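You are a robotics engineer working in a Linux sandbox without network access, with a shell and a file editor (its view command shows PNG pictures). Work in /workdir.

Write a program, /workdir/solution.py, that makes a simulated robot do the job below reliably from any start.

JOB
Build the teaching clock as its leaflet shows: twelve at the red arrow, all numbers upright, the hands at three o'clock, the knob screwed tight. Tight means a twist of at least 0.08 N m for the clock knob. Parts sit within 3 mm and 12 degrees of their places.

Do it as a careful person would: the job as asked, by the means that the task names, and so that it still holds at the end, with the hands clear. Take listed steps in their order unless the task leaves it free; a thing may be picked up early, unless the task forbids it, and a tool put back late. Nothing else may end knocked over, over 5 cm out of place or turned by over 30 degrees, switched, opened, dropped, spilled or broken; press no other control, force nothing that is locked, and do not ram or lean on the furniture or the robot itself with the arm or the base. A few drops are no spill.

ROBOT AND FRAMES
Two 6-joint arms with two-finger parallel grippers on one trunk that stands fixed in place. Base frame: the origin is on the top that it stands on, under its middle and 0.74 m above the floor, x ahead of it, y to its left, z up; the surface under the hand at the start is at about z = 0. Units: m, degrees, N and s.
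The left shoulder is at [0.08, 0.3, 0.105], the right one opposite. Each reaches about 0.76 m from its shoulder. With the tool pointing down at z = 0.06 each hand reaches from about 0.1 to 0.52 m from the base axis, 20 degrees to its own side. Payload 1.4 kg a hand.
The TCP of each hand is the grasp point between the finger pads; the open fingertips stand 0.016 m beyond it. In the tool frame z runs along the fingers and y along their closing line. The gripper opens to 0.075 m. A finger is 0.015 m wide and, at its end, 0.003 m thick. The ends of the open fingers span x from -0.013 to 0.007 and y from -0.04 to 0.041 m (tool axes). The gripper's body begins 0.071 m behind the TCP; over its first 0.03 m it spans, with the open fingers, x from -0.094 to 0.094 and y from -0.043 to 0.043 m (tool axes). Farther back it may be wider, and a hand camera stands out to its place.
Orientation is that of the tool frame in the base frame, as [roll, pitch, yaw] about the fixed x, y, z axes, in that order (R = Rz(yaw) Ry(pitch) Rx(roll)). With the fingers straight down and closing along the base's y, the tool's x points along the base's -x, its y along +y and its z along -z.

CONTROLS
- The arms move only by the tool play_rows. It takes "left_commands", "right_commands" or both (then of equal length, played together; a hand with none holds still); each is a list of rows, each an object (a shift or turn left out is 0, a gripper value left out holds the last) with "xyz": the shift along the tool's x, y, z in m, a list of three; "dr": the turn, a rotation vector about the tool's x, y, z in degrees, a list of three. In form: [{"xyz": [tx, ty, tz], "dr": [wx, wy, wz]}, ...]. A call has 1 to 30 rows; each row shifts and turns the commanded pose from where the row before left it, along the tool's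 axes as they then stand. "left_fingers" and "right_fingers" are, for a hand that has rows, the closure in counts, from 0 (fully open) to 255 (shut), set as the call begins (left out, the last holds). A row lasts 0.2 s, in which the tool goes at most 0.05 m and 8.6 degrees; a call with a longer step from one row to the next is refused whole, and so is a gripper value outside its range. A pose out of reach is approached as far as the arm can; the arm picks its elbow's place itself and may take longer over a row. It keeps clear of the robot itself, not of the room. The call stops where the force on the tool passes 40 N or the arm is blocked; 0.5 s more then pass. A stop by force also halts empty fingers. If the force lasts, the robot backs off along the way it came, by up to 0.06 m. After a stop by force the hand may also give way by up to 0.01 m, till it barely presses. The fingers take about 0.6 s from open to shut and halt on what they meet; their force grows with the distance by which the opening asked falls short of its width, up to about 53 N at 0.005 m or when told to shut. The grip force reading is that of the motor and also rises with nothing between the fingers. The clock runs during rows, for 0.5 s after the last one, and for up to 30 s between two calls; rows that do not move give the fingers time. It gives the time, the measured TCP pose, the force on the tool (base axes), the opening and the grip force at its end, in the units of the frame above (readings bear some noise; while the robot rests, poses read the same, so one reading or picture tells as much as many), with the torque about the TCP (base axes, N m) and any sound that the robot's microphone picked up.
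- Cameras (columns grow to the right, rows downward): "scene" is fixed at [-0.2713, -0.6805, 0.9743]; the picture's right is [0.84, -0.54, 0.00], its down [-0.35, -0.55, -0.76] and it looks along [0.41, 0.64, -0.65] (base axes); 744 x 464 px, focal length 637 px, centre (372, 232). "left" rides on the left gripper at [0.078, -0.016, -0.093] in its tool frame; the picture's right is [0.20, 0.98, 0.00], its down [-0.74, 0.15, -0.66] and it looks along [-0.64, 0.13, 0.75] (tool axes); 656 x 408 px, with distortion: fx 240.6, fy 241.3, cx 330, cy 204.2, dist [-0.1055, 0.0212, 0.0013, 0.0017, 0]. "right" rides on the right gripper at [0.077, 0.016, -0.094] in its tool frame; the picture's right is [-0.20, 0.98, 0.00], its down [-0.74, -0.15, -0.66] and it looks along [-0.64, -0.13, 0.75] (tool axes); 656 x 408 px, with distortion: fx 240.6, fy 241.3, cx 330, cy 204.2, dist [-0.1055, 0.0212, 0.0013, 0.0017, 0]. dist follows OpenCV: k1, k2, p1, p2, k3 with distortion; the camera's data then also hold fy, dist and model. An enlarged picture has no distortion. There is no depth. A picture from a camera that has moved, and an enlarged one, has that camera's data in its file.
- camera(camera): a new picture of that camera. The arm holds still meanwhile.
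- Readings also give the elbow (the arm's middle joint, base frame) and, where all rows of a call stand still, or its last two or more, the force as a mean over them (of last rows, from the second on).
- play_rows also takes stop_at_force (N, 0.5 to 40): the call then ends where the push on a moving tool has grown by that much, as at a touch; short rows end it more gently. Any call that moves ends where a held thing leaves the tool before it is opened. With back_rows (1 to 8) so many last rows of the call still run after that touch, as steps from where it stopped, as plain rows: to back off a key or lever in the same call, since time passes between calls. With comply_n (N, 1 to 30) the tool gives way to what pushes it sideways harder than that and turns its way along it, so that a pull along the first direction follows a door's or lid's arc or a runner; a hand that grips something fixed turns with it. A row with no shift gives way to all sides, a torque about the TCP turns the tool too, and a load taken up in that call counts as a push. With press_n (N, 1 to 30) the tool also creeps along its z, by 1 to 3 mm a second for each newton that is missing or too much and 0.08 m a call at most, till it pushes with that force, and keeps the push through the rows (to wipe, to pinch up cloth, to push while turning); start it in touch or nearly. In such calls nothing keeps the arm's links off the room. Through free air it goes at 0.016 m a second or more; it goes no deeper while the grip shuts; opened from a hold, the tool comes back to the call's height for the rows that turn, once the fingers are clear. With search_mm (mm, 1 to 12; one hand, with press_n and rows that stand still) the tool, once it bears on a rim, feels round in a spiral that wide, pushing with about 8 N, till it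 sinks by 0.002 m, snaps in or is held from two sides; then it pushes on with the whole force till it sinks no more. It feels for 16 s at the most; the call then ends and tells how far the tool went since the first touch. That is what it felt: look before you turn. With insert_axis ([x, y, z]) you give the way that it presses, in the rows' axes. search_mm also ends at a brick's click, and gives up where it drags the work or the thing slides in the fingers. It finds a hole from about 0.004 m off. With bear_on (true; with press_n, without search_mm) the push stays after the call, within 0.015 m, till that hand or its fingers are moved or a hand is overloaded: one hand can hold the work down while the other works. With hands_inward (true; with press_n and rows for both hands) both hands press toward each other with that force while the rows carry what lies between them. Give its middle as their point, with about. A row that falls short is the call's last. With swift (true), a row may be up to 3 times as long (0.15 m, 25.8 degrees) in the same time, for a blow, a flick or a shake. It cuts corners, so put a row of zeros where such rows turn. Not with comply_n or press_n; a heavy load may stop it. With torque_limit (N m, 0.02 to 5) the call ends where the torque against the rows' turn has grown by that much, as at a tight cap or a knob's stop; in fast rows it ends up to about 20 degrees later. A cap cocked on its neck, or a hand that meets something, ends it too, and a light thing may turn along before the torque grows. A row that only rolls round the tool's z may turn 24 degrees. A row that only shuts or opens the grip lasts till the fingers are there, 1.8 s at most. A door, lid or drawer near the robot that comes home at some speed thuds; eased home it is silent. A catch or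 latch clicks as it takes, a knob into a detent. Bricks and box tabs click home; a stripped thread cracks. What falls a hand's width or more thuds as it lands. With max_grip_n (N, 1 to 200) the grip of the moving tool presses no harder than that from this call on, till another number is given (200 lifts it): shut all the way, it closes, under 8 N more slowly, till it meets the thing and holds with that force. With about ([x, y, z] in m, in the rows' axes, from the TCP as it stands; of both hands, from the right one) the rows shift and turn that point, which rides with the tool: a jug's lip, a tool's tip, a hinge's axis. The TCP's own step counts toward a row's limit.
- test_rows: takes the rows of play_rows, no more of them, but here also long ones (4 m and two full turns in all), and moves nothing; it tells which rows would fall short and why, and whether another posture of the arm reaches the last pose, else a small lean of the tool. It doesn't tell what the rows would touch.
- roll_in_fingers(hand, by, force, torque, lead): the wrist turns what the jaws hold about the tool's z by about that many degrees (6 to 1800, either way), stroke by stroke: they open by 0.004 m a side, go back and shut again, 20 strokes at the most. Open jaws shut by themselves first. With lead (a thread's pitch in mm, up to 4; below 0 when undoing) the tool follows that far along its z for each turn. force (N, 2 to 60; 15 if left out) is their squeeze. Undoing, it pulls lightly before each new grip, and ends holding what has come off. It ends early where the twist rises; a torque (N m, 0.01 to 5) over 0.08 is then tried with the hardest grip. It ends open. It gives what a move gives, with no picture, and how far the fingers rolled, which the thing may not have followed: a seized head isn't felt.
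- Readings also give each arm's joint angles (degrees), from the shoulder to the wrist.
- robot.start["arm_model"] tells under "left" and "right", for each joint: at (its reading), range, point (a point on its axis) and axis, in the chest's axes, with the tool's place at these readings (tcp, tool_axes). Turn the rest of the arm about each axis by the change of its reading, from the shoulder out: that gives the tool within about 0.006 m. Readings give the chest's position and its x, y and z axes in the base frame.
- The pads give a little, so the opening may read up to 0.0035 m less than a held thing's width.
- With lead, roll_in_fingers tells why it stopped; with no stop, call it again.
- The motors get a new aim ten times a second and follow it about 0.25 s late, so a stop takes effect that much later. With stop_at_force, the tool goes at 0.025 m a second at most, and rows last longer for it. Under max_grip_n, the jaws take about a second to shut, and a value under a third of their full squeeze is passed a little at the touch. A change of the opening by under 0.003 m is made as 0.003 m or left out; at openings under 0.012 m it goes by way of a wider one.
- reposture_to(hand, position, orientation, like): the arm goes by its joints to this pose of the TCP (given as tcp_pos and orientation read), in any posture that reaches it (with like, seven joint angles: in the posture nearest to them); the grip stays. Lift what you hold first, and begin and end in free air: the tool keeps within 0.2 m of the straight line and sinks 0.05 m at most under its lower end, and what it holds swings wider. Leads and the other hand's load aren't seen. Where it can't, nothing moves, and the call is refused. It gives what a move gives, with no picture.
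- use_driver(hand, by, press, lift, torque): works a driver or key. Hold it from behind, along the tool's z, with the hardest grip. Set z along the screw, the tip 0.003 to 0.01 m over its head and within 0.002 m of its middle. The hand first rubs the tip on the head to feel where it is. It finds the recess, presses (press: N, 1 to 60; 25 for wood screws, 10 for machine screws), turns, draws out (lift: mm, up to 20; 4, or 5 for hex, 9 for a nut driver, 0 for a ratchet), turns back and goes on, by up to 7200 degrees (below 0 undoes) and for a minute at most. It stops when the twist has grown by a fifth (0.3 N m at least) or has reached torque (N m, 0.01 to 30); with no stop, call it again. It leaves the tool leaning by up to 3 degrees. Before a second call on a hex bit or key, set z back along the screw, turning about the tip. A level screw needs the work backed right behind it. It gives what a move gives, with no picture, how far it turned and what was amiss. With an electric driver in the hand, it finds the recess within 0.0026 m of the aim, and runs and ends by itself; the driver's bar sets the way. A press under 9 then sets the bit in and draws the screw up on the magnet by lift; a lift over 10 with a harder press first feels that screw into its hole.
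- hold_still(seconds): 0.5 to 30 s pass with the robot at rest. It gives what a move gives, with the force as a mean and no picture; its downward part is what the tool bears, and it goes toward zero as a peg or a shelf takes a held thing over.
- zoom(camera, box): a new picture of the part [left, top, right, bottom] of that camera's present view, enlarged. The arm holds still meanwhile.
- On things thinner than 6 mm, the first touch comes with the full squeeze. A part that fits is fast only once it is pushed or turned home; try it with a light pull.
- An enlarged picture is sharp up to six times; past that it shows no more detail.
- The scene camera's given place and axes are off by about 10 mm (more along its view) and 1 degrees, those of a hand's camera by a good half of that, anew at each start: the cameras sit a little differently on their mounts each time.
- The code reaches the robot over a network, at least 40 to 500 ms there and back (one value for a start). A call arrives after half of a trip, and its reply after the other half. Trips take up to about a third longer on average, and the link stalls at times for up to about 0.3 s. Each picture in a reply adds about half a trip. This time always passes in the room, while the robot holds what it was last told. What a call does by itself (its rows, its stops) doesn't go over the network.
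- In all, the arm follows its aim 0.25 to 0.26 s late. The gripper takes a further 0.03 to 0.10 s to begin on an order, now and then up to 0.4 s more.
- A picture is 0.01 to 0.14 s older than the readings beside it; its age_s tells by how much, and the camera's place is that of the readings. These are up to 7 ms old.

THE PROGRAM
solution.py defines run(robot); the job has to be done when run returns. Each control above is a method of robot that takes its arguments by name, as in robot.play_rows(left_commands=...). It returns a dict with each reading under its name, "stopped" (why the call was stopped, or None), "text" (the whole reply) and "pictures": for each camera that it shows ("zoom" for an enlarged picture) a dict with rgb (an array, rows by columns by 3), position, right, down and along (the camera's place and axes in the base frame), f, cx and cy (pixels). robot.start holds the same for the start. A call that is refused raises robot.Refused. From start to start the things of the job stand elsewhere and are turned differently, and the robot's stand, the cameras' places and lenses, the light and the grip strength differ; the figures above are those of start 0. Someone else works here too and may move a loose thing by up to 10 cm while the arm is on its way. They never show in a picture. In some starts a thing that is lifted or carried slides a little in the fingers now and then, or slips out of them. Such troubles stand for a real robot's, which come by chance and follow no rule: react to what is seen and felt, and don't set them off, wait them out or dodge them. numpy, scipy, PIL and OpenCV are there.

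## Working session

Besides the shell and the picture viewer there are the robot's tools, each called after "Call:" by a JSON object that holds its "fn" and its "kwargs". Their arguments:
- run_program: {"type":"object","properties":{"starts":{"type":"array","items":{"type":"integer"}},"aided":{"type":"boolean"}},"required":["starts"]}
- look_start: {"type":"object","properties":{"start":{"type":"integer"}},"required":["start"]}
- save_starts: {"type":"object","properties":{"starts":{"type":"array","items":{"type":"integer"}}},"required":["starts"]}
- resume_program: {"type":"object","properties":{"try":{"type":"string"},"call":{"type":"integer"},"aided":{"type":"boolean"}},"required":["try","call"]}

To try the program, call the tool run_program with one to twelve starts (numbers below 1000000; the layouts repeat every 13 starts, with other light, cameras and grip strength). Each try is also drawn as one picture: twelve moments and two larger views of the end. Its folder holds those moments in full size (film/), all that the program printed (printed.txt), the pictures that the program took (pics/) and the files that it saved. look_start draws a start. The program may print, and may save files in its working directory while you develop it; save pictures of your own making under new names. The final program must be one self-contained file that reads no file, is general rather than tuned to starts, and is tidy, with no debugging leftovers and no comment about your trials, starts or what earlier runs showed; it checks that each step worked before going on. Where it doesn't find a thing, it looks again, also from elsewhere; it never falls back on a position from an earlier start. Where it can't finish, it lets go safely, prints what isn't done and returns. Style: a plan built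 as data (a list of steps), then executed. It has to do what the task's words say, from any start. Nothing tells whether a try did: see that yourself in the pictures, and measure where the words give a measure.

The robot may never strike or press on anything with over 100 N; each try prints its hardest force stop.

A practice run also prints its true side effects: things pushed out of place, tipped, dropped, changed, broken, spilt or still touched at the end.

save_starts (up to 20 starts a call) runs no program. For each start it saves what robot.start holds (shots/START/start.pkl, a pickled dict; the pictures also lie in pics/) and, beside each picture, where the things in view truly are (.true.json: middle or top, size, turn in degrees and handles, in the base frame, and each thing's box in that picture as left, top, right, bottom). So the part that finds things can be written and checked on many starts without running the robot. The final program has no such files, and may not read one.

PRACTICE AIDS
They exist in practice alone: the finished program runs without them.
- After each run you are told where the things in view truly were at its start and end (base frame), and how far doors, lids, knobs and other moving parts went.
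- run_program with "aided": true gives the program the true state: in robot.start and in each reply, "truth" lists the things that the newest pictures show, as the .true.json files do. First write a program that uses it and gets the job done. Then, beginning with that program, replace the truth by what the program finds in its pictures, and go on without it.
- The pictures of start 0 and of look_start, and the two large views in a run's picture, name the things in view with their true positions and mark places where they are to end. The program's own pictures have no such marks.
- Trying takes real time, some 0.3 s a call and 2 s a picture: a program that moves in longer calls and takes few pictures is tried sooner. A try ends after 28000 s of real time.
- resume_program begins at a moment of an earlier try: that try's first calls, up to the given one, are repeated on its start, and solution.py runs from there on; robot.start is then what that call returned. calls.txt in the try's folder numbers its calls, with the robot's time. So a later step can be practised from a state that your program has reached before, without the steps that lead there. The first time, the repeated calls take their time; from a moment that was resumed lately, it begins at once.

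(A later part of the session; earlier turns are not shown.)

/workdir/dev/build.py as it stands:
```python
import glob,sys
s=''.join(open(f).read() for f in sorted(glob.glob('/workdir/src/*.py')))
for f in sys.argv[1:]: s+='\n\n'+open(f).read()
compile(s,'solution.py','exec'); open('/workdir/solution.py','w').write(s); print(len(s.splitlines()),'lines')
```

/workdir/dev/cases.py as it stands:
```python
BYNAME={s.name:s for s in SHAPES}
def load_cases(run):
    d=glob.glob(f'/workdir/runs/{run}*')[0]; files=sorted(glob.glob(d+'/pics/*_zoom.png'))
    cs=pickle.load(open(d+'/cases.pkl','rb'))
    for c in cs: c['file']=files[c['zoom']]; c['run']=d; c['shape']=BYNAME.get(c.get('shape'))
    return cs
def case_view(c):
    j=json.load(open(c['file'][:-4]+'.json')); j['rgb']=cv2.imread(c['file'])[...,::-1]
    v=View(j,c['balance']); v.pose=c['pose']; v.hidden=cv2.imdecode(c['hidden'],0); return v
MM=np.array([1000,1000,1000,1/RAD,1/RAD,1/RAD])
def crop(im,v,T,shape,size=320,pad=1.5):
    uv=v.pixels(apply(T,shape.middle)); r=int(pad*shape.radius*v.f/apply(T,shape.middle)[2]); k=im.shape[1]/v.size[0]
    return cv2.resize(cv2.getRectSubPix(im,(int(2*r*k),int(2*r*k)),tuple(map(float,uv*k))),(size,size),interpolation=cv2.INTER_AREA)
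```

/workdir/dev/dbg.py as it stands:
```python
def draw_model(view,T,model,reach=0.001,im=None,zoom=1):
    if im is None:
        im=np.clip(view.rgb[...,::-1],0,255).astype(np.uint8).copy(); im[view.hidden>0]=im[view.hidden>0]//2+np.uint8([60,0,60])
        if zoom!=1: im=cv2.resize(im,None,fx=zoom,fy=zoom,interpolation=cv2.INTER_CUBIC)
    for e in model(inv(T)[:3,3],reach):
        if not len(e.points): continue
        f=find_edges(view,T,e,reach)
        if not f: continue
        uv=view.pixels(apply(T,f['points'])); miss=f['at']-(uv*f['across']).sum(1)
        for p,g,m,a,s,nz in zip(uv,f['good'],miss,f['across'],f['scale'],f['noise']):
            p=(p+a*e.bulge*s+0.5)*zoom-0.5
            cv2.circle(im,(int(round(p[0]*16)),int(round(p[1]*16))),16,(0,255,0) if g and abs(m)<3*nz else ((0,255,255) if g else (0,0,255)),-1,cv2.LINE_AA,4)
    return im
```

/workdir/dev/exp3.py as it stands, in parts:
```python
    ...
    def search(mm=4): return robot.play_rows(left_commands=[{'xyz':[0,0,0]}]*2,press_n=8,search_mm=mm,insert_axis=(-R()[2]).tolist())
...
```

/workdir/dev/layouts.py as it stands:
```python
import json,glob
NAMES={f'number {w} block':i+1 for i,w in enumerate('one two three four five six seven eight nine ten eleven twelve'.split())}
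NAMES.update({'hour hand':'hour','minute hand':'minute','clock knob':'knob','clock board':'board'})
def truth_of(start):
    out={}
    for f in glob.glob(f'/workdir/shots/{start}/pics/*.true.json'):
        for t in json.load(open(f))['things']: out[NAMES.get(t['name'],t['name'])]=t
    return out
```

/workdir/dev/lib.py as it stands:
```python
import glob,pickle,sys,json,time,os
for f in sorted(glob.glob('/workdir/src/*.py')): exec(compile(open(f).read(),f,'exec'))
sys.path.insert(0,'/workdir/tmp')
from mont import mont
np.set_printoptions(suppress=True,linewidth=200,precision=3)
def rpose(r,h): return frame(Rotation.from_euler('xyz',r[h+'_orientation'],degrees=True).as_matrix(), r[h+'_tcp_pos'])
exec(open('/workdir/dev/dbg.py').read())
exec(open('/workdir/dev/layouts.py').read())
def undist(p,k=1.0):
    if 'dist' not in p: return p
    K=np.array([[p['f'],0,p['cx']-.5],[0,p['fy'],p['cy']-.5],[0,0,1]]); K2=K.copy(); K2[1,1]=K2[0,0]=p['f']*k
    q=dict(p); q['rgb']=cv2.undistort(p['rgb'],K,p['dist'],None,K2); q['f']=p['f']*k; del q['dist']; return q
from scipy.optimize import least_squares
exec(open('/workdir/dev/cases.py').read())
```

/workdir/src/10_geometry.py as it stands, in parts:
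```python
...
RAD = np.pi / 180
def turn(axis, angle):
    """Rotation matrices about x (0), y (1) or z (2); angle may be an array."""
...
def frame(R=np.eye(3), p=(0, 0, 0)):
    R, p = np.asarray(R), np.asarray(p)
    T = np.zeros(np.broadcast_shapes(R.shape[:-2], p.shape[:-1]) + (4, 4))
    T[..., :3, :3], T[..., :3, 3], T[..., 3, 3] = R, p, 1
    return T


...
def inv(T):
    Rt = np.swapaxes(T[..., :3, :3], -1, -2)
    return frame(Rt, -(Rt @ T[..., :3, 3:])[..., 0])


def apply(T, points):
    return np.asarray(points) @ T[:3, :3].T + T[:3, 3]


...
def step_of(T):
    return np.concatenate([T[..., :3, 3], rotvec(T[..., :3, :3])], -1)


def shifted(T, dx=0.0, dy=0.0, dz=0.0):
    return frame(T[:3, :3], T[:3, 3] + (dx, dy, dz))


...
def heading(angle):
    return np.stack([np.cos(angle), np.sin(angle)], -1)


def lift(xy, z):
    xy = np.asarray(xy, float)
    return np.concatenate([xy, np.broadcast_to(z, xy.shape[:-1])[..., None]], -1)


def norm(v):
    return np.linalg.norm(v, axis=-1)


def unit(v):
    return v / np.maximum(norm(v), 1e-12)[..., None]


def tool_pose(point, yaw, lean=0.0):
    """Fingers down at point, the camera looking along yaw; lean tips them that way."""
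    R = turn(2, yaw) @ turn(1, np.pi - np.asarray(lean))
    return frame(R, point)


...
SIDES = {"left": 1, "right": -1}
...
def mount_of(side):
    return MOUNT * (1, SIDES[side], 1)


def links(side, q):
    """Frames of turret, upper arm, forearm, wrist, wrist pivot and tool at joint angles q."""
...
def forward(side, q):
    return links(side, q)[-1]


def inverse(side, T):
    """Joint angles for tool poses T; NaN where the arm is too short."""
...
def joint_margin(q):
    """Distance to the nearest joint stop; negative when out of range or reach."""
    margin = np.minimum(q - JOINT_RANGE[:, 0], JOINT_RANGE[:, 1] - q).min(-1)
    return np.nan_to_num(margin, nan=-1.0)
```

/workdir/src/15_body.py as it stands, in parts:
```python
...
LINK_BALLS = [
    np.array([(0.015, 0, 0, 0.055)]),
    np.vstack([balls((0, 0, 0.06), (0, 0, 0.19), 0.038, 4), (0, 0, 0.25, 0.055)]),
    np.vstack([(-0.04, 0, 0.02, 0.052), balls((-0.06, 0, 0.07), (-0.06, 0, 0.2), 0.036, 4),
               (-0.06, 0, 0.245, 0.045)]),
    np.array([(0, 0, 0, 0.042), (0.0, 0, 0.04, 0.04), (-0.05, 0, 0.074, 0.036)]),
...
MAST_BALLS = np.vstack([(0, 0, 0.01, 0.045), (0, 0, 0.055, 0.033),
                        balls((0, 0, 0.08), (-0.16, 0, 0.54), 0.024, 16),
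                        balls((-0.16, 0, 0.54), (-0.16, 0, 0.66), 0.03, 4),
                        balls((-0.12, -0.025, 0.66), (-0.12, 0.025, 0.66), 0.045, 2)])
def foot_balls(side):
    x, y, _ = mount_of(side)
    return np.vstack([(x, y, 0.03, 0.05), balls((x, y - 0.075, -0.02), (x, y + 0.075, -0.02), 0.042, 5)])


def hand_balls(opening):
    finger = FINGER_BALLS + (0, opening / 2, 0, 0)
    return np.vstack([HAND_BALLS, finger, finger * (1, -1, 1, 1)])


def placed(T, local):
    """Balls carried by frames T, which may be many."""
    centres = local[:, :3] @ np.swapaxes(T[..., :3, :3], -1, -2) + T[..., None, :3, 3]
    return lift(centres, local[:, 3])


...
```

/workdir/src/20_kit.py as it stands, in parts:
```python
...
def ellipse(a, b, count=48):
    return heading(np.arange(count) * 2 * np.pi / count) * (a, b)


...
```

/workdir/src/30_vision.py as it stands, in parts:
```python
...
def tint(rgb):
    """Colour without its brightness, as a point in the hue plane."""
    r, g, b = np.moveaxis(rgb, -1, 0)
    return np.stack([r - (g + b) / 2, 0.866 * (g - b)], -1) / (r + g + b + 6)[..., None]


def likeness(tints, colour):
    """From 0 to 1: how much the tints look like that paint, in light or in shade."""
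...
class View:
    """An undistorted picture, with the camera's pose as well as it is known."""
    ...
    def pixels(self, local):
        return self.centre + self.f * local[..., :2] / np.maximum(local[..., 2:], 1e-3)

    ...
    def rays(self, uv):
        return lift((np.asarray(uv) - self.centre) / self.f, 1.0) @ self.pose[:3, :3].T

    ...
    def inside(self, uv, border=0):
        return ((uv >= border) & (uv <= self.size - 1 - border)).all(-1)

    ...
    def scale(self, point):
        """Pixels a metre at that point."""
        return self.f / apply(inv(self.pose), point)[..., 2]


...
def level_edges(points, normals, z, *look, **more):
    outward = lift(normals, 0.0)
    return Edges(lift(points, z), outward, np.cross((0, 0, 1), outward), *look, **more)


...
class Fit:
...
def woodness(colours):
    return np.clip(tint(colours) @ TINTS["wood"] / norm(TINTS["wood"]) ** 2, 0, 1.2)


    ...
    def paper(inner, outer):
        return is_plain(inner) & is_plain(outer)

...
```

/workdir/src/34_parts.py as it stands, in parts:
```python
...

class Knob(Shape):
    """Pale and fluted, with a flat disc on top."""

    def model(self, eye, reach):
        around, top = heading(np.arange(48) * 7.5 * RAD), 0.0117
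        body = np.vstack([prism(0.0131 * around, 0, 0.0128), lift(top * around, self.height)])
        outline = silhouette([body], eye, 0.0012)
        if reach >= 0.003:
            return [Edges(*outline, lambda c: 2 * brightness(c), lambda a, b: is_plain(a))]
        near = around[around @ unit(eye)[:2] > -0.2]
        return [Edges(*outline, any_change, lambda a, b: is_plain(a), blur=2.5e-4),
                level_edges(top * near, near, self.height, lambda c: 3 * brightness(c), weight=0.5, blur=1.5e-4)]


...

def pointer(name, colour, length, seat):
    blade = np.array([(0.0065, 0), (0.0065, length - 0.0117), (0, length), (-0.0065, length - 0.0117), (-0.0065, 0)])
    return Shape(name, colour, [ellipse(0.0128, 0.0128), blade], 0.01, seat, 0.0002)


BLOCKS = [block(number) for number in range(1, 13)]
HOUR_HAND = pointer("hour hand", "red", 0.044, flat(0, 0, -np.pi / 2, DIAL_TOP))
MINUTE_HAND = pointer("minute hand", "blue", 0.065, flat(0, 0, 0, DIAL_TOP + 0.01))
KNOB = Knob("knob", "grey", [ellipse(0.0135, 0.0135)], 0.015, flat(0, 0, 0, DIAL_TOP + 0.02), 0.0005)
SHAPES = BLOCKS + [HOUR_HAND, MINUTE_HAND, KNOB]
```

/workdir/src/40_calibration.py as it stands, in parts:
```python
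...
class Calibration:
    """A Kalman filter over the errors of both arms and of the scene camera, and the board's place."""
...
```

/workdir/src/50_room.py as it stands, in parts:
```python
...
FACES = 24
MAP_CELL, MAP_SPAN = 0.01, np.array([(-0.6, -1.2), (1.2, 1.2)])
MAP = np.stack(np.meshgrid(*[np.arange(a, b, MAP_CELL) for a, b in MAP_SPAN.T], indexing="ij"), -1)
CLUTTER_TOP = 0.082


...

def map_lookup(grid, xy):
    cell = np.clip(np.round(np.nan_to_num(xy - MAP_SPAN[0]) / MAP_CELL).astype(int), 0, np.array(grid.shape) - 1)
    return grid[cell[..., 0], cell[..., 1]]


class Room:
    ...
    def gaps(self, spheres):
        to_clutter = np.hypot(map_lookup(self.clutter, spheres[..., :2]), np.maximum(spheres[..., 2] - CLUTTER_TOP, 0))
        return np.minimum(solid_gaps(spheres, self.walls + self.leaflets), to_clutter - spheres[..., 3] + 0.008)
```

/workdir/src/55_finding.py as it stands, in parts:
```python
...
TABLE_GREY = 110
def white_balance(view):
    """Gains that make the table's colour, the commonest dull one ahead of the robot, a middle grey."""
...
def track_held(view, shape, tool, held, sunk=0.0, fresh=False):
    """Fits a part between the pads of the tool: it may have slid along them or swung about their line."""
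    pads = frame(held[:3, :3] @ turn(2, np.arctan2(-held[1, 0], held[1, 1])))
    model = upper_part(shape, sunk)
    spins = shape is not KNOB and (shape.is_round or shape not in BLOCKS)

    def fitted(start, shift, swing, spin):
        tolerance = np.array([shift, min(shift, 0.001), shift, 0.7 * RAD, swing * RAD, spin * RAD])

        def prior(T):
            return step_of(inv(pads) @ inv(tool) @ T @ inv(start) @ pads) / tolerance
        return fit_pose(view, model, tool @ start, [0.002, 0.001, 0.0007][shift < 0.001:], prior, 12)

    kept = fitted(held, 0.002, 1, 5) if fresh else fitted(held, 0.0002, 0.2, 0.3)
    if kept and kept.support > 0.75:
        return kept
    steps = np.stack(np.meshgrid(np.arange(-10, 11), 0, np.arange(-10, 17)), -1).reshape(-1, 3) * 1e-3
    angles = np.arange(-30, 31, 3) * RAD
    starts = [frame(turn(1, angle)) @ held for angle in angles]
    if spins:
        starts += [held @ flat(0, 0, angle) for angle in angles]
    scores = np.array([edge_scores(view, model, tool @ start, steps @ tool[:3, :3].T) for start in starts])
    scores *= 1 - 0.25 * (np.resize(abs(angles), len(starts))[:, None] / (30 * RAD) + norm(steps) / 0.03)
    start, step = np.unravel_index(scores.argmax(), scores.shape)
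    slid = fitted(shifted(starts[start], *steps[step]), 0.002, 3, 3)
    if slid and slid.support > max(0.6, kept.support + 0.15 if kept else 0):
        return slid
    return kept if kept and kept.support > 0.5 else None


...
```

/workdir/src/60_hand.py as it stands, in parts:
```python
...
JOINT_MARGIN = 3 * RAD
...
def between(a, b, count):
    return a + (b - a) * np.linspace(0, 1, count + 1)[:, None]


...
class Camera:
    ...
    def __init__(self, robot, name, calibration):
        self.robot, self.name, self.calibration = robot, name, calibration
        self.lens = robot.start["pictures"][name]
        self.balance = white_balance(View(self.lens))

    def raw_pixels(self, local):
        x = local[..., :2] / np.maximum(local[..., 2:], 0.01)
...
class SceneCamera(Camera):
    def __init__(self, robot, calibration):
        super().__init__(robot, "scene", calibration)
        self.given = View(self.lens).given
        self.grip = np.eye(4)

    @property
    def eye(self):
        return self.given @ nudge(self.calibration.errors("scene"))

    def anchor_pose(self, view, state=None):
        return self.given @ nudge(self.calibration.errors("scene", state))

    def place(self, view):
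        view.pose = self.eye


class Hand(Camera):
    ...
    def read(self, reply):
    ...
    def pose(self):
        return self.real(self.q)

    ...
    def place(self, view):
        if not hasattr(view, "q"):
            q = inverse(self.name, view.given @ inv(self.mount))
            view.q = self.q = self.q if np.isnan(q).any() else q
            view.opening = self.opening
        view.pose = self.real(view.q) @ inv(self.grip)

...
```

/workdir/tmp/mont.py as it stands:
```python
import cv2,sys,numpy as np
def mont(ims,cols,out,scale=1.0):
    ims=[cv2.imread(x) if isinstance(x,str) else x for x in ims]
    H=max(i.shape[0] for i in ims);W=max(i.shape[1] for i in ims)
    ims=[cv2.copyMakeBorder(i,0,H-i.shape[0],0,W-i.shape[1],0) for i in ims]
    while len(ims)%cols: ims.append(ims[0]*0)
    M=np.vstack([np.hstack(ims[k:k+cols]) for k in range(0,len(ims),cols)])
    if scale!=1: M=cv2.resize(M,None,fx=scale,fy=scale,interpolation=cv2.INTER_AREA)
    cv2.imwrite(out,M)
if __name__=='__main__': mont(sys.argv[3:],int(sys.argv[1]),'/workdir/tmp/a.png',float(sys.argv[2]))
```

View /workdir/tmp/o.png

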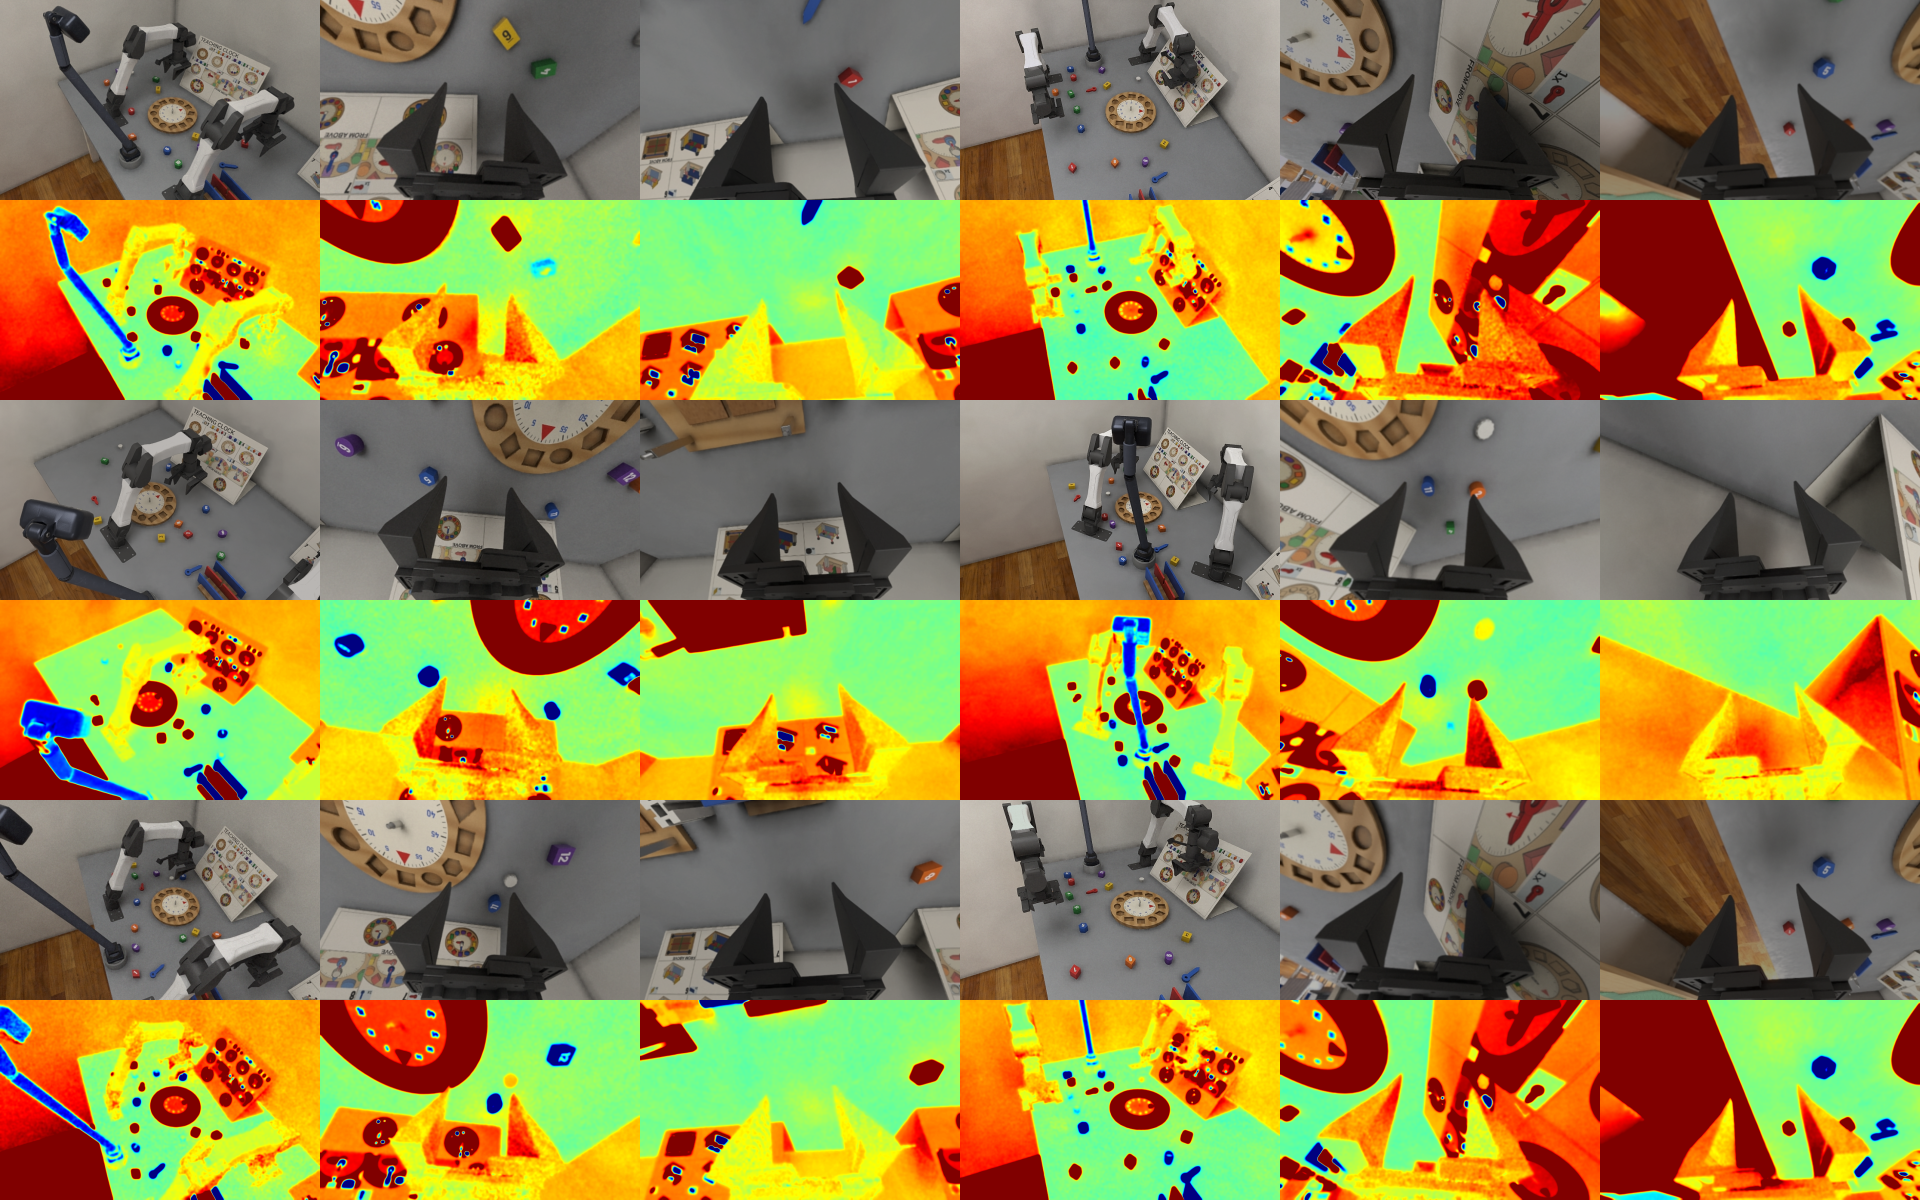

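```bash
cd /workdir; cat > dev/exp4.py <<'E'
import pickle
def run(robot):
    cal=Calibration(); h=Hand(robot,'left',cal); rng=np.random.default_rng(1); out=[]
    while len(out)<700:
        far=len(out)>=620; kind=rng.random()
        if far: p=mount_of('left')[:2]+rng.uniform(0.66,0.78)*heading(rng.uniform(-0.5,0.2))
        elif kind<0.7: p=mount_of('left')[:2]+rng.uniform(0.07,0.2)*heading(rng.uniform(-2.0,2.0))
        else: p=rng.uniform(0.06,0.16)*heading(rng.uniform(-0.8,2.0))
        if far:
            az=np.arctan2(*(p-mount_of('left')[:2])[::-1]); T=frame(tool_pose((0,0,0),az,rng.uniform(50,75)*RAD)[:3,:3]@turn(2,rng.choice([-1,1])*rng.uniform(70,110)*RAD)); T=shifted(T,*(lift(p,0.025)-apply(T,(0,0,0.016))))
        else: T=tool_pose(lift(p,rng.uniform(0.018,0.04)),rng.uniform(-np.pi,np.pi),rng.uniform(-35,42)*RAD)
        q=inverse('left',T); qa=inverse('left',shifted(T,dz=0.08))
        if not(joint_margin(q)>JOINT_MARGIN and (far or joint_margin(qa)>0)): continue
        mid=np.array([q[0],10*RAD,85*RAD,70*RAD,np.pi/2,q[5]])
        path=np.vstack([between(h.q,mid,10),between(mid,q if far else qa,13)[1:]]+([] if far else [between(qa,q,5)[1:]]))
        P=forward('left',path); P[0]=h.reading
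        rows=[{'xyz':s[:3].tolist(),'dr':(s[3:]/RAD).tolist()} for s in step_of(inv(P[:-1])@P[1:])]
        try: r=robot.test_rows(left_commands=rows)['text']
        except robot.Refused as e: r='REFUSED '+str(e)
        out.append((q,path,r,far))
    pickle.dump(out,open('tests.pkl','wb'))
E
python dev/build.py dev/exp4.py
```

```text
1906 lines
```

Call:
{"fn": "run_program", "kwargs": {"starts": [3], "aided": true}}

```text
start 3: the program ran to its end; ended at 70 s after 700 calls; force stops 0; side effects: none; picture: runs/016_start3/film.png
truly, at the start (base frame, m): clock board middle [0.348, 0.153, 0.025], turned -71.0 degrees; number one block middle [0.35, -0.167, 0.013], turned 32.0 degrees; number two block middle [0.503, 0.379, 0.013], turned 62.0 degrees; number three block middle [0.146, -0.125, 0.013], turned -118.0 degrees; number four block middle [0.4, 0.374, 0.013], turned -76.0 degrees; number five block middle [0.11, 0.186, 0.013], turned 49.0 degrees; number six block middle [0.108, 0.051, 0.013], turned 69.0 degrees; number seven block middle [0.461, 0.524, 0.013], turned 18.0 degrees; number eight block middle [0.322, -0.058, 0.013], turned -173.0 degrees; number nine block middle [0.258, 0.422, 0.013], turned -54.0 degrees; number ten block middle [0.437, -0.114, 0.013], turned 178.0 degrees; number eleven block middle [0.306, 0.492, 0.013], turned -4.0 degrees; number twelve block middle [0.247, 0.613, 0.013], turned 98.0 degrees; hour hand middle [0.118, 0.407, 0.005], turned -105.0 degrees; minute hand middle [0.246, -0.132, 0.005], turned -68.0 degrees; clock knob middle [0.301, 0.351, 0.008], turned -59.0 degrees
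truly, at the end (base frame, m): clock board middle [0.348, 0.153, 0.025], turned -71.0 degrees; number one block middle [0.35, -0.167, 0.013], turned 32.0 degrees; number two block middle [0.503, 0.379, 0.013], turned 62.0 degrees; number three block middle [0.146, -0.125, 0.013], turned -118.0 degrees; number four block middle [0.4, 0.374, 0.013], turned -76.0 degrees; number five block middle [0.11, 0.186, 0.013], turned 49.0 degrees; number six block middle [0.108, 0.051, 0.013], turned 69.0 degrees; number seven block middle [0.461, 0.524, 0.013], turned 18.0 degrees; number eight block middle [0.322, -0.058, 0.013], turned -173.0 degrees; number nine block middle [0.258, 0.422, 0.013], turned -54.0 degrees; number ten block middle [0.437, -0.114, 0.013], turned 178.0 degrees; number eleven block middle [0.306, 0.492, 0.013], turned -4.0 degrees; number twelve block middle [0.247, 0.613, 0.013], turned 98.0 degrees; hour hand middle [0.118, 0.407, 0.005], turned -105.0 degrees; minute hand middle [0.246, -0.132, 0.005], turned -68.0 degrees; clock knob middle [0.301, 0.351, 0.008], turned -59.0 degrees
```

```bash
cd /workdir; python - <<'E'
import pickle,re,collections,glob
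o=pickle.load(open(glob.glob('runs/016*/tests.pkl')[0],'rb'))
c=collections.Counter((f,re.sub(r'[-\d.]+','#',r)[:330]) for q,p,r,f in o)
for k,v in c.most_common(12): print(v,k)
E
```

```text
220 (False, 'every row is in reach')
80 (True, 'every row is in reach')
34 (False, "left hand would fall short: row #, #, #, #, #, # (row #: the arm would meet the robot's body; short by # m and # degrees; no clear posture reaches the last pose from here)")
33 (False, "left hand would fall short: row # (row #: the arm would meet the robot's body; short by # m and # degrees; no clear posture reaches the last pose from here; it does with the tool turned by [#, #, #] degrees about the base axes)")
25 (False, "left hand would fall short: row #, #, #, #, #, # (row #: the arm would meet the robot's body; short by # m and # degrees; no clear posture reaches the last pose from here; it does with the tool turned by [#, #, #] degrees about the base axes)")
25 (False, "left hand would fall short: row #, #, #, #, #, #, #, #, #, #, #, #, #, #, #, #, #, #, # (row #: the arm would meet the robot's body; short by # m and # degrees; no clear posture reaches the last pose from here)")
22 (False, "left hand would fall short: row #, #, #, #, #, #, # (row #: the arm would meet the robot's body; short by # m and # degrees; no clear posture reaches the last pose from here)")
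22 (False, "left hand would fall short: row #, #, #, #, # (row #: the arm would meet the robot's body; short by # m and # degrees; no clear posture reaches the last pose from here; it does with the tool turned by [#, #, #] degrees about the base axes)")
20 (False, "left hand would fall short: row #, #, #, #, #, #, #, #, #, #, #, #, #, #, #, #, #, #, #, # (row #: the arm would meet the robot's body; short by # m and # degrees; no clear posture reaches the last pose from here; it does with the tool turned by [#, #, #] degrees about the base axes)")
18 (False, "left hand would fall short: row #, #, # (row #: the arm would meet the robot's body; short by # m and # degrees; no clear posture reaches the last pose from here; it does with the tool turned by [#, #, #] degrees about the base axes)")
17 (False, "left hand would fall short: row #, # (row #: the arm would meet the robot's body; short by # m and # degrees; no clear posture reaches the last pose from here; it does with the tool turned by [#, #, #] degrees about the base axes)")
16 (False, "left hand would fall short: row #, #, #, #, # (row #: the arm would meet the robot's body; short by # m and # degrees; no clear posture reaches the last pose from here)")
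```

```bash
cd /workdir; cat > tmp/k1.py <<'E'
exec(open('/workdir/dev/lib.py').read())
import re
o=pickle.load(open(glob.glob('/workdir/runs/016*/tests.pkl')[0],'rb'))
rows=[]
for q,path,r,far in o:
    if far: continue
    m=re.search(r'short: row (\d+)',r)
    if not m: rows+= [(x,0) for x in path[-4:]]
    elif 'meet' in r:
        k=int(m.group(1)); rows.append((path[k],1)); rows.append((path[k-1],0))
Q=np.array([x for x,_ in rows]); Y=np.array([y for _,y in rows])
F=links('left',Q); arm=np.concatenate([placed(T,l) for T,l in zip(F,LINK_BALLS)],-2); grip=placed(F[-1],hand_balls(0.075))
pickle.dump((Q,Y),open('/workdir/tmp/selfcol.pkl','wb'))
foot=foot_balls('left')
G={'hand-footcol':gaps(grip[:,:15],foot[:1]).min(-1),'fing-footcol':gaps(grip[:,15:],foot[:1]).min(-1),'grip-plate':gaps(grip,foot[1:]).min(-1),'grip-turret':gaps(grip,arm[:,:1]).min(-1),'grip-upper':gaps(grip,arm[:,1:6]).min(-1),'grip-fore':gaps(grip,arm[:,6:9]).min(-1),
'wrist-own':gaps(arm[:,12:],np.concatenate([np.broadcast_to(foot,(len(Q),6,4)),arm[:,:6]],1)).min(-1),'hand-mast':gaps(grip[:,:15],MAST_BALLS).min(-1),'fing-mast':gaps(grip[:,15:],MAST_BALLS).min(-1),'arm-mast':gaps(arm,MAST_BALLS).min(-1)}
K=list(G); A=np.array([G[k] for k in K]).T*1000
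print('ok min/5%',{k:(int(A[Y==0,i].min()),int(np.percentile(A[Y==0,i],3))) for i,k in enumerate(K)})
lo=np.percentile(A[Y==0],1,axis=0); B=A-lo
for i,k in enumerate(K):
    s=(Y==1)&(B.argmin(1)==i); print(k,s.sum(),np.percentile(A[s,i],[0,25,50,75,90,100]).round() if s.any() else '')
m=A.min(1)
for t in range(0,45,5): print(t,'fail above',((m>t)&(Y==1)).sum(),'ok below',((m<=t)&(Y==0)).sum(),'of',(Y==0).sum())
print(np.c_[Q[(m>15)&(Y==1)]/RAD,A[(m>15)&(Y==1)]].round()[:14])
E
python tmp/k1.py
```

```text
ok min/5% {'hand-footcol': (1, 38), 'fing-footcol': (24, 40), 'grip-plate': (8, 31), 'grip-turret': (-42, -16), 'grip-upper': (-32, -6), 'grip-fore': (88, 106), 'wrist-own': (23, 44), 'hand-mast': (-34, -1), 'fing-mast': (-5, 15), 'arm-mast': (15, 42)}
hand-footcol 8 [ 1.  6. 20. 35. 39. 42.]
fing-footcol 65 [25. 33. 38. 43. 47. 51.]
grip-plate 22 [12. 18. 25. 31. 35. 42.]
grip-turret 25 [-47. -42. -19. -14. -11.  -7.]
grip-upper 43 [-41. -22. -16. -10.  -4.   4.]
grip-fore 12 [ 86.  91.  92.  97.  98. 103.]
wrist-own 43 [11. 35. 41. 45. 51. 57.]
hand-mast 40 [-36. -28. -19. -13.  -5.   1.]
fing-mast 59 [-38. -19.  -3.   7.  15.  26.]
arm-mast 83 [-41.  -9.  10.  26.  37.  56.]
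0 fail above 82 ok below 213 of 1280
5 fail above 62 ok below 303 of 1280
10 fail above 37 ok below 391 of 1280
15 fail above 22 ok below 487 of 1280
20 fail above 11 ok below 572 of 1280
25 fail above 5 ok below 663 of 1280
30 fail above 3 ok below 750 of 1280
35 fail above 0 ok below 827 of 1280
40 fail above 0 ok below 898 of 1280
[[  73.  -20.  147.   54.   70.   88.   64.   74.   46.   28.   71.  171.   55.   49.   37.  115.]
 [  79.    4.  121.   43.   72.  -54.  172.  193.  145.  143.  162.  185.  152.   18.   23.   62.]
 [  67.  -18.  148.   51.  112.  -89.   63.   76.   59.   33.   77.  172.   57.  129.  181.  135.]
 [ -94.   -2.  136.   65.   74.   38.   84.   51.   17.   29.   48.  134.   85.  375.  361.  234.]
 [  89.  -29.  151.   49.   59.  -72.   57.   49.   35.   19.   74.  172.   47.   56.   54.   85.]
 [ -83.  -11.  131.   70.   83.   35.  107.   58.   39.   32.   38.  130.   93.  356.  369.  228.]
 [-117.    1.  132.   76.   74.   27.   93.   34.   26.   18.   26.  110.   84.  366.  343.  232.]
 [  62.   -2.  145.   53.   61.   60.   67.   56.   19.   37.   75.  146.   67.   71.   45.  115.]
 [  83.  -20.  144.   59.   98.  -70.   70.   51.   29.   21.   62.  167.   56.   78.  123.   86.]
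 [-144.    3.  132.   72.   71.   32.   90.   44.   30.   26.   41.  117.   88.  337.  327.  227.]
 [  87.  -13.  132.   54.   66.  -74.  129.  116.   83.   81.  109.  168.  120.   16.   21.   56.]
 [-113.  -11.  147.   54.   63.   70.   65.   63.   32.   31.   71.  153.   57.  356.  370.  232.]
 [  78.    8.  112.   61.   89.   45.  175.  179.  127.  127.  124.  155.  154.   30.   20.   83.]
 [  55.   -9.  144.   61.   63.   59.   68.   55.   28.   23.   56.  136.   56.   89.   62.  146.]]
```

```bash
cd /workdir; cp -r src src_old; python - <<'E'
import re
s=open('src/50_room.py').read()
s=s.replace('''MAP_CELL, MAP_SPAN = 0.01, np.array([(-0.6, -1.2), (1.2, 1.2)])
MAP = np.stack(np.meshgrid(*[np.arange(a, b, MAP_CELL) for a, b in MAP_SPAN.T], indexing="ij"), -1)
CLUTTER_TOP = 0.082
''','''MAP_CELL, MAP_SPAN = 0.01, np.array([(-0.4, -1.0), (1.1, 1.1)])
MAP = np.stack(np.meshgrid(*[np.arange(a, b, MAP_CELL) for a, b in MAP_SPAN.T], indexing="ij"), -1)
LOWEST, TALLEST = 0.04, 0.28  # of the things that the room's map holds, walls aside
''')
s=s[:s.index('def map_lookup')]+'''def large_patches(mask, share):
    labels, _ = ndimage.label(cv2.morphologyEx(np.uint8(mask), cv2.MORPH_OPEN, np.ones((3, 3), np.uint8)))
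    sizes = np.bincount(labels.ravel())
    sizes[0] = 0
    return (sizes > share * mask.size)[labels]


def bare_table(view):
    """Where the picture shows the table, which is a colder grey than walls and paper."""
    smooth = cv2.GaussianBlur(view.rgb, (0, 0), 1.5)
    warm, green = np.moveaxis(tint(smooth) @ np.array([(0.857, -0.515), (0.515, 0.857)]), -1, 0)
    dull = (view.hidden == 0) & (abs(green) < 0.025) & (smooth.mean(-1) > 0.45 * TABLE_GREY)
    cold = warm[dull & (abs(warm) < 0.012)]
    usual = np.clip(np.median(cold), -0.006, 0.003) if cold.size else 0.0
    return dull & (warm < usual + 0.011) & (warm > usual - 0.025)


def open_ground(view, bare):
    """The bare table, with the small things that lie on it and, from afar, the floor."""
    labels, _ = ndimage.label(~bare & (view.hidden == 0))
    ground = bare.copy()
    for index, window in enumerate(ndimage.find_objects(labels), 1):
        ends = np.array([(w.start, w.stop) for w in window[::-1]]).T
        if np.ptp(ends, axis=0).max() < 0.1 * view.scale(view.ground(ends.mean(0), 0)):
            ground[window] |= labels[window] == index
    if view.pose[2, 3] > 0.7:
        floor = large_patches(likeness(tint(view.rgb), "orange") + woodness(view.rgb) > 0.8, 0.03)
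        ground |= cv2.dilate(np.uint8(floor), np.ones((9, 9), np.uint8)) > view.hidden
        return large_patches(ground, 0.005)
    return large_patches(ground, 0.06)


class Room:
    """How high things can stand at most: no higher than the lowest ray that passed on to open ground."""

    def __init__(self):
        self.views = []
        self.cleared = np.zeros(MAP.shape[:2], bool)
        self.redraw()

    def redraw(self):
        self.height = np.full(MAP.shape[:2], TALLEST)
        self.seen = np.zeros(MAP.shape[:2], bool)
        self.distance = None
        for view in self.views:
            view.camera.place(view)
            self.carve(view)

    def take(self, view, bare):
        view.inset = cv2.distanceTransform(np.uint8(open_ground(view, bare)), cv2.DIST_L2, 3)
        self.views.append(view)
        self.carve(view)

    def carve(self, view):
        def is_open(z):
            local = apply(inv(view.pose), lift(MAP, z))
            uv = view.pixels(local)
            wide = view.read(uv, view.inset) > view.camera.doubt * view.f
            return wide & view.inside(uv) & (local[..., 2] > 0.03) & (view.rays(uv)[..., 2] < -0.25)

        seen = is_open(0.0)
        self.seen |= seen
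        self.height[seen] = 0.0
        for z in np.arange(LOWEST, TALLEST, 0.02):
            self.height[is_open(z) & (self.height > z)] = z
        self.distance = None

    def clear(self, point, radius):
        """Notes that nothing tall stands near that point."""
        near = norm(MAP - point[:2]) < radius
        if (near & ~self.cleared & (self.height > LOWEST)).any():
            self.distance = None
        self.cleared |= near

    @property
    def indoors(self):
        """The walls lie outside the hull of all ground that is known."""
        cells = np.argwhere(self.seen | self.cleared)[:, ::-1].astype(np.int32)
        return cv2.fillConvexPoly(np.zeros(MAP.shape[:2], np.uint8), cv2.convexHull(cells), 1) > 0

    def gaps(self, spheres):
        if self.distance is None:
            tops = np.where(self.indoors, self.height * (self.height > LOWEST) * ~self.cleared, np.inf)
            self.distance = ndimage.distance_transform_edt(np.arange(0, 0.4, MAP_CELL) + 0.001 > tops[..., None])
        cells = np.moveaxis(spheres[..., :3] - (*MAP_SPAN[0], 0), -1, 0) / MAP_CELL
        return MAP_CELL * ndimage.map_coordinates(self.distance, cells, order=1, mode="nearest") - spheres[..., 3]
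'''
open('src/50_room.py','w').write(s)
s=open('src/60_hand.py').read()
s=s.replace('''        self.balance = white_balance(View(self.lens))
''','''        self.balance = white_balance(View(self.lens))
        self.calibrated = False
''')
s=s.replace('''    @property
    def eye(self):
        return self.given @''','''    @property
    def doubt(self):
        """By what angle its rays may be off."""
        return 0.005 if self.calibrated else 0.018

    @property
    def eye(self):
        return self.given @''')
s=s.replace('''    @property
    def eye(self):
        return self.pose @''','''    @property
    def doubt(self):
        return 0.015 if self.calibrated else 0.08

    @property
    def eye(self):
        return self.pose @''')
open('src/60_hand.py','w').write(s)
E
cat dev/dry.py tmp/t.py; python - <<'E'
import pickle,glob
st,log=pickle.load(open('/workdir/runs/011_start3/log.pkl','rb'))
for n,k,d in log[:14]:
    if n=='zoom': print(k,{a:b for a,b in d['pictures']['zoom'].items() if a in('rgb','f','cx','cy')})
E
```

```text
# kinematic dry run, pictures are grey
import sys,pickle; src=open('/workdir/solution.py').read(); exec(compile(src,'solution.py','exec'))
exec(open('/workdir/dev/layouts.py').read().replace('NAMES','NM'))
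class Dry:
    Refused=RuntimeError; echo=1
    def __init__(s,n):
        s.start=pickle.load(open(f'/workdir/shots/{n}/start.pkl','rb')); s.start['truth']=list(truth_of(n).values()); s.r=dict(s.start); s.r['pictures']={}; s.r['stopped']=None; s.r['text']=''
    def play_rows(s,**k):
        for h in SIDES:
            T=frame(Rotation.from_euler('xyz',s.r[h+'_orientation'],degrees=True).as_matrix(),s.r[h+'_tcp_pos'])
            for row in k.get(h+'_commands',[]):
                assert norm(np.array(row['xyz']))<=0.05 and norm(np.array(row['dr']))<=8.6; T=T@nudge(np.r_[row['xyz'],np.array(row['dr'])*RAD])
            s.r[h+'_tcp_pos']=T[:3,3]; s.r[h+'_orientation']=Rotation.from_matrix(T[:3,:3]).as_euler('xyz',degrees=True)
            if h+'_fingers' in k: s.r[h+'_grip_width']=0.075*(1-k[h+'_fingers']/255)
        return dict(s.r)
exec(open('/workdir/dev/dry.py').read())
for n in (3,10,11):
    REC=Recorder(Dry(n)); REC.robot.echo=n==3; w=Builder(REC); w.calibration.restart_board(REC.true_pose('board')); w.board_known=True; t=time.time()
    for h in w.hands: w.park(h)
    for h in w.hands:
        for d in (0.3,0.2,0.15):
            q,c=w.viewpoints(h,apply(w.board,lift(ellipse(0.09,0.09,8),BOARD_TOP)),d); say(len(q),c[:3]); w.travel(h,q[0])
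        w.park(h)
    print(time.time()-t); w.caution=0
    for s in SHAPES:
        if s in REC.truth: w.loose[s]=REC.true_pose(s)
    o=[]
    for s in list(w.loose):
        t=time.time(); c,h,g=w.choose_grip(s); o.append(f'{s.name[:8]} {c:.1f} {h and h.name[0]} {time.time()-t:.1f}s'); del w.loose[s]; w.seated.append(s)
    print(n,' | '.join(o))
{'camera': 'scene', 'box': [0, 0, 744, 464]} {'f': 471.9, 'cx': 372.0, 'cy': 232.0, 'rgb': (464, 744, 3)}
{'camera': 'left', 'box': [149, 86, 510, 310]} {'f': 401.0, 'cx': 330.8, 'cy': 218.3, 'rgb': (412, 656, 3)}
{'camera': 'left', 'box': [26, 0, 504, 297]} {'f': 287.9, 'cx': 421.9, 'cy': 283.1, 'rgb': (412, 656, 3)}
{'camera': 'left', 'box': [52, 0, 580, 329]} {'f': 259.0, 'cx': 348.0, 'cy': 256.5, 'rgb': (412, 656, 3)}
{'camera': 'left', 'box': [1, 0, 656, 408]} {'f': 209.3, 'cx': 332.5, 'cy': 207.3, 'rgb': (412, 656, 3)}
{'camera': 'left', 'box': [0, 0, 516, 321]} {'f': 265.9, 'cx': 423.9, 'cy': 260.9, 'rgb': (412, 656, 3)}
```

```bash
cd /workdir; python - <<'E'
def sub(path,a,b,n=1):
    s=open(path).read(); assert s.count(a)>=1,(path,a); open(path,'w').write(s.replace(a,b) if n==0 else s.replace(a,b,n))
# room: the robot's feet
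sub('src/50_room.py','''        self.cleared = np.zeros(MAP.shape[:2], bool)
        self.redraw()

    def redraw(self):
        self.height = np.full(MAP.shape[:2], TALLEST)
        self.seen = np.zeros(MAP.shape[:2], bool)
''','''        feet = np.vstack([foot_balls(side) for side in SIDES] + [MAST_BALLS[:1]])
        self.from_feet = (norm(MAP[..., None, :] - feet[:, :2]) - feet[:, 3]).min(-1)
        self.cleared = self.from_feet < 0.02
        self.redraw()

    def redraw(self):
        self.seen = self.from_feet < 0.07
        self.height = np.where(self.seen, 2 * LOWEST, TALLEST)
''')
# parts
sub('src/34_parts.py','''class Knob(Shape):''','''class Pointer(Shape):
    """A clock hand: a hub with a hole, and a blade whose tip shows best how it is tilted."""

    def __init__(self, name, colour, length, seat):
        blade = np.array([(0.0065, 0), (0.0065, length - 0.0117), (0, length), (-0.0065, length - 0.0117), (-0.0065, 0)])
        super().__init__(name, colour, [ellipse(0.0128, 0.0128), blade], 0.01, seat, 0.0002)
        self.length = length
        repeats = np.where(self.rim[:, 1] > length - 0.0117, 3, 1)
        self.rim, self.normals = np.repeat(self.rim, repeats, 0), np.repeat(self.normals, repeats, 0)

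    def model(self, eye, reach):
        edges = super().model(eye, reach)
        if reach < 0.003 and unit(eye)[2] > 0.5:
            around, bore = heading(np.arange(24) * 15 * RAD), 0.0043
            bottom, top = 0.0008, self.height - 0.0008
            lit = around[norm(bore * around + eye[:2] * (top - bottom) / eye[2]) < bore]
            edges += [level_edges(bore * around, around, top, any_change, weight=0.6, blur=2e-4),
                      level_edges(bore * lit, lit, bottom, any_change, blur=1.5e-4)]
        return edges


class Knob(Shape):''')
s=open('src/34_parts.py').read()
a=s.index('def pointer('); b=s.index('BLOCKS = [')
s=s[:a]+s[b:]
s=s.replace('= pointer(','= Pointer(').replace('DIAL_TOP + 0.02), 0.0005)','DIAL_TOP + 0.021), 0.0005)').replace('SHAPES = BLOCKS + [HOUR_HAND, MINUTE_HAND, KNOB]','POINTERS = [HOUR_HAND, MINUTE_HAND]\nSHAPES = BLOCKS + POINTERS + [KNOB]')
open('src/34_parts.py','w').write(s)
sub('src/55_finding.py','''    if kept and kept.support > 0.75:
''','''    if kept and kept.support > (0.85 if shape in POINTERS else 0.75):
''')
sub('src/55_finding.py','''kept.support + 0.15 if kept''','''kept.support + (0.07 if shape in POINTERS else 0.15) if kept''')
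E
cat > tmp/h1.py <<'E'
exec(open('/workdir/dev/lib.py').read())
ims=[]
for run,ns in (('011_start3',(259,262,264,273,277)),('011_start11',(236,239,243,253,256,260))):
  held=None
  for c in load_cases(run):
    if c['kind']=='load' and c['n'] in ns:
        v=case_view(c); f=track_held(v,c['shape'],c['tool'],c['held'] if c['fresh'] else held,c['sunk'],c['fresh']); held=inv(c['tool'])@f.pose
        im=draw_model(v,f.pose,c['shape'].model); ims.append(crop(im,v,f.pose,c['shape'],400,1.15))
        W=v.pose@f.pose
        print(c['n'],(held[:3,3]*1000).round(1),'pitch',round(np.arcsin(W[2,1])/RAD,1),'roll',round(np.arcsin(W[2,0])/RAD,1),round(f.support,2))
mont(ims,4,'/workdir/tmp/o.png')
E
python tmp/h1.py
```

```text
259 [-3.6  0.6 21. ] pitch 1.0 roll -0.2 0.88
262 [-5.   1.4 22.8] pitch 0.0 roll -0.4 0.85
264 [-5.1  1.4 22.8] pitch 1.3 roll -0.6 0.85Traceback (most recent call last):
  File "/workdir/tmp/h1.py", line 7, in <module>
    v=case_view(c); f=track_held(v,c['shape'],c['tool'],c['held'] if c['fresh'] else held,c['sunk'],c['fresh']); held=inv(c['tool'])@f.pose
                                                                                                                                     ^^^^^^
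AttributeError: 'NoneType' object has no attribute 'pose'
```

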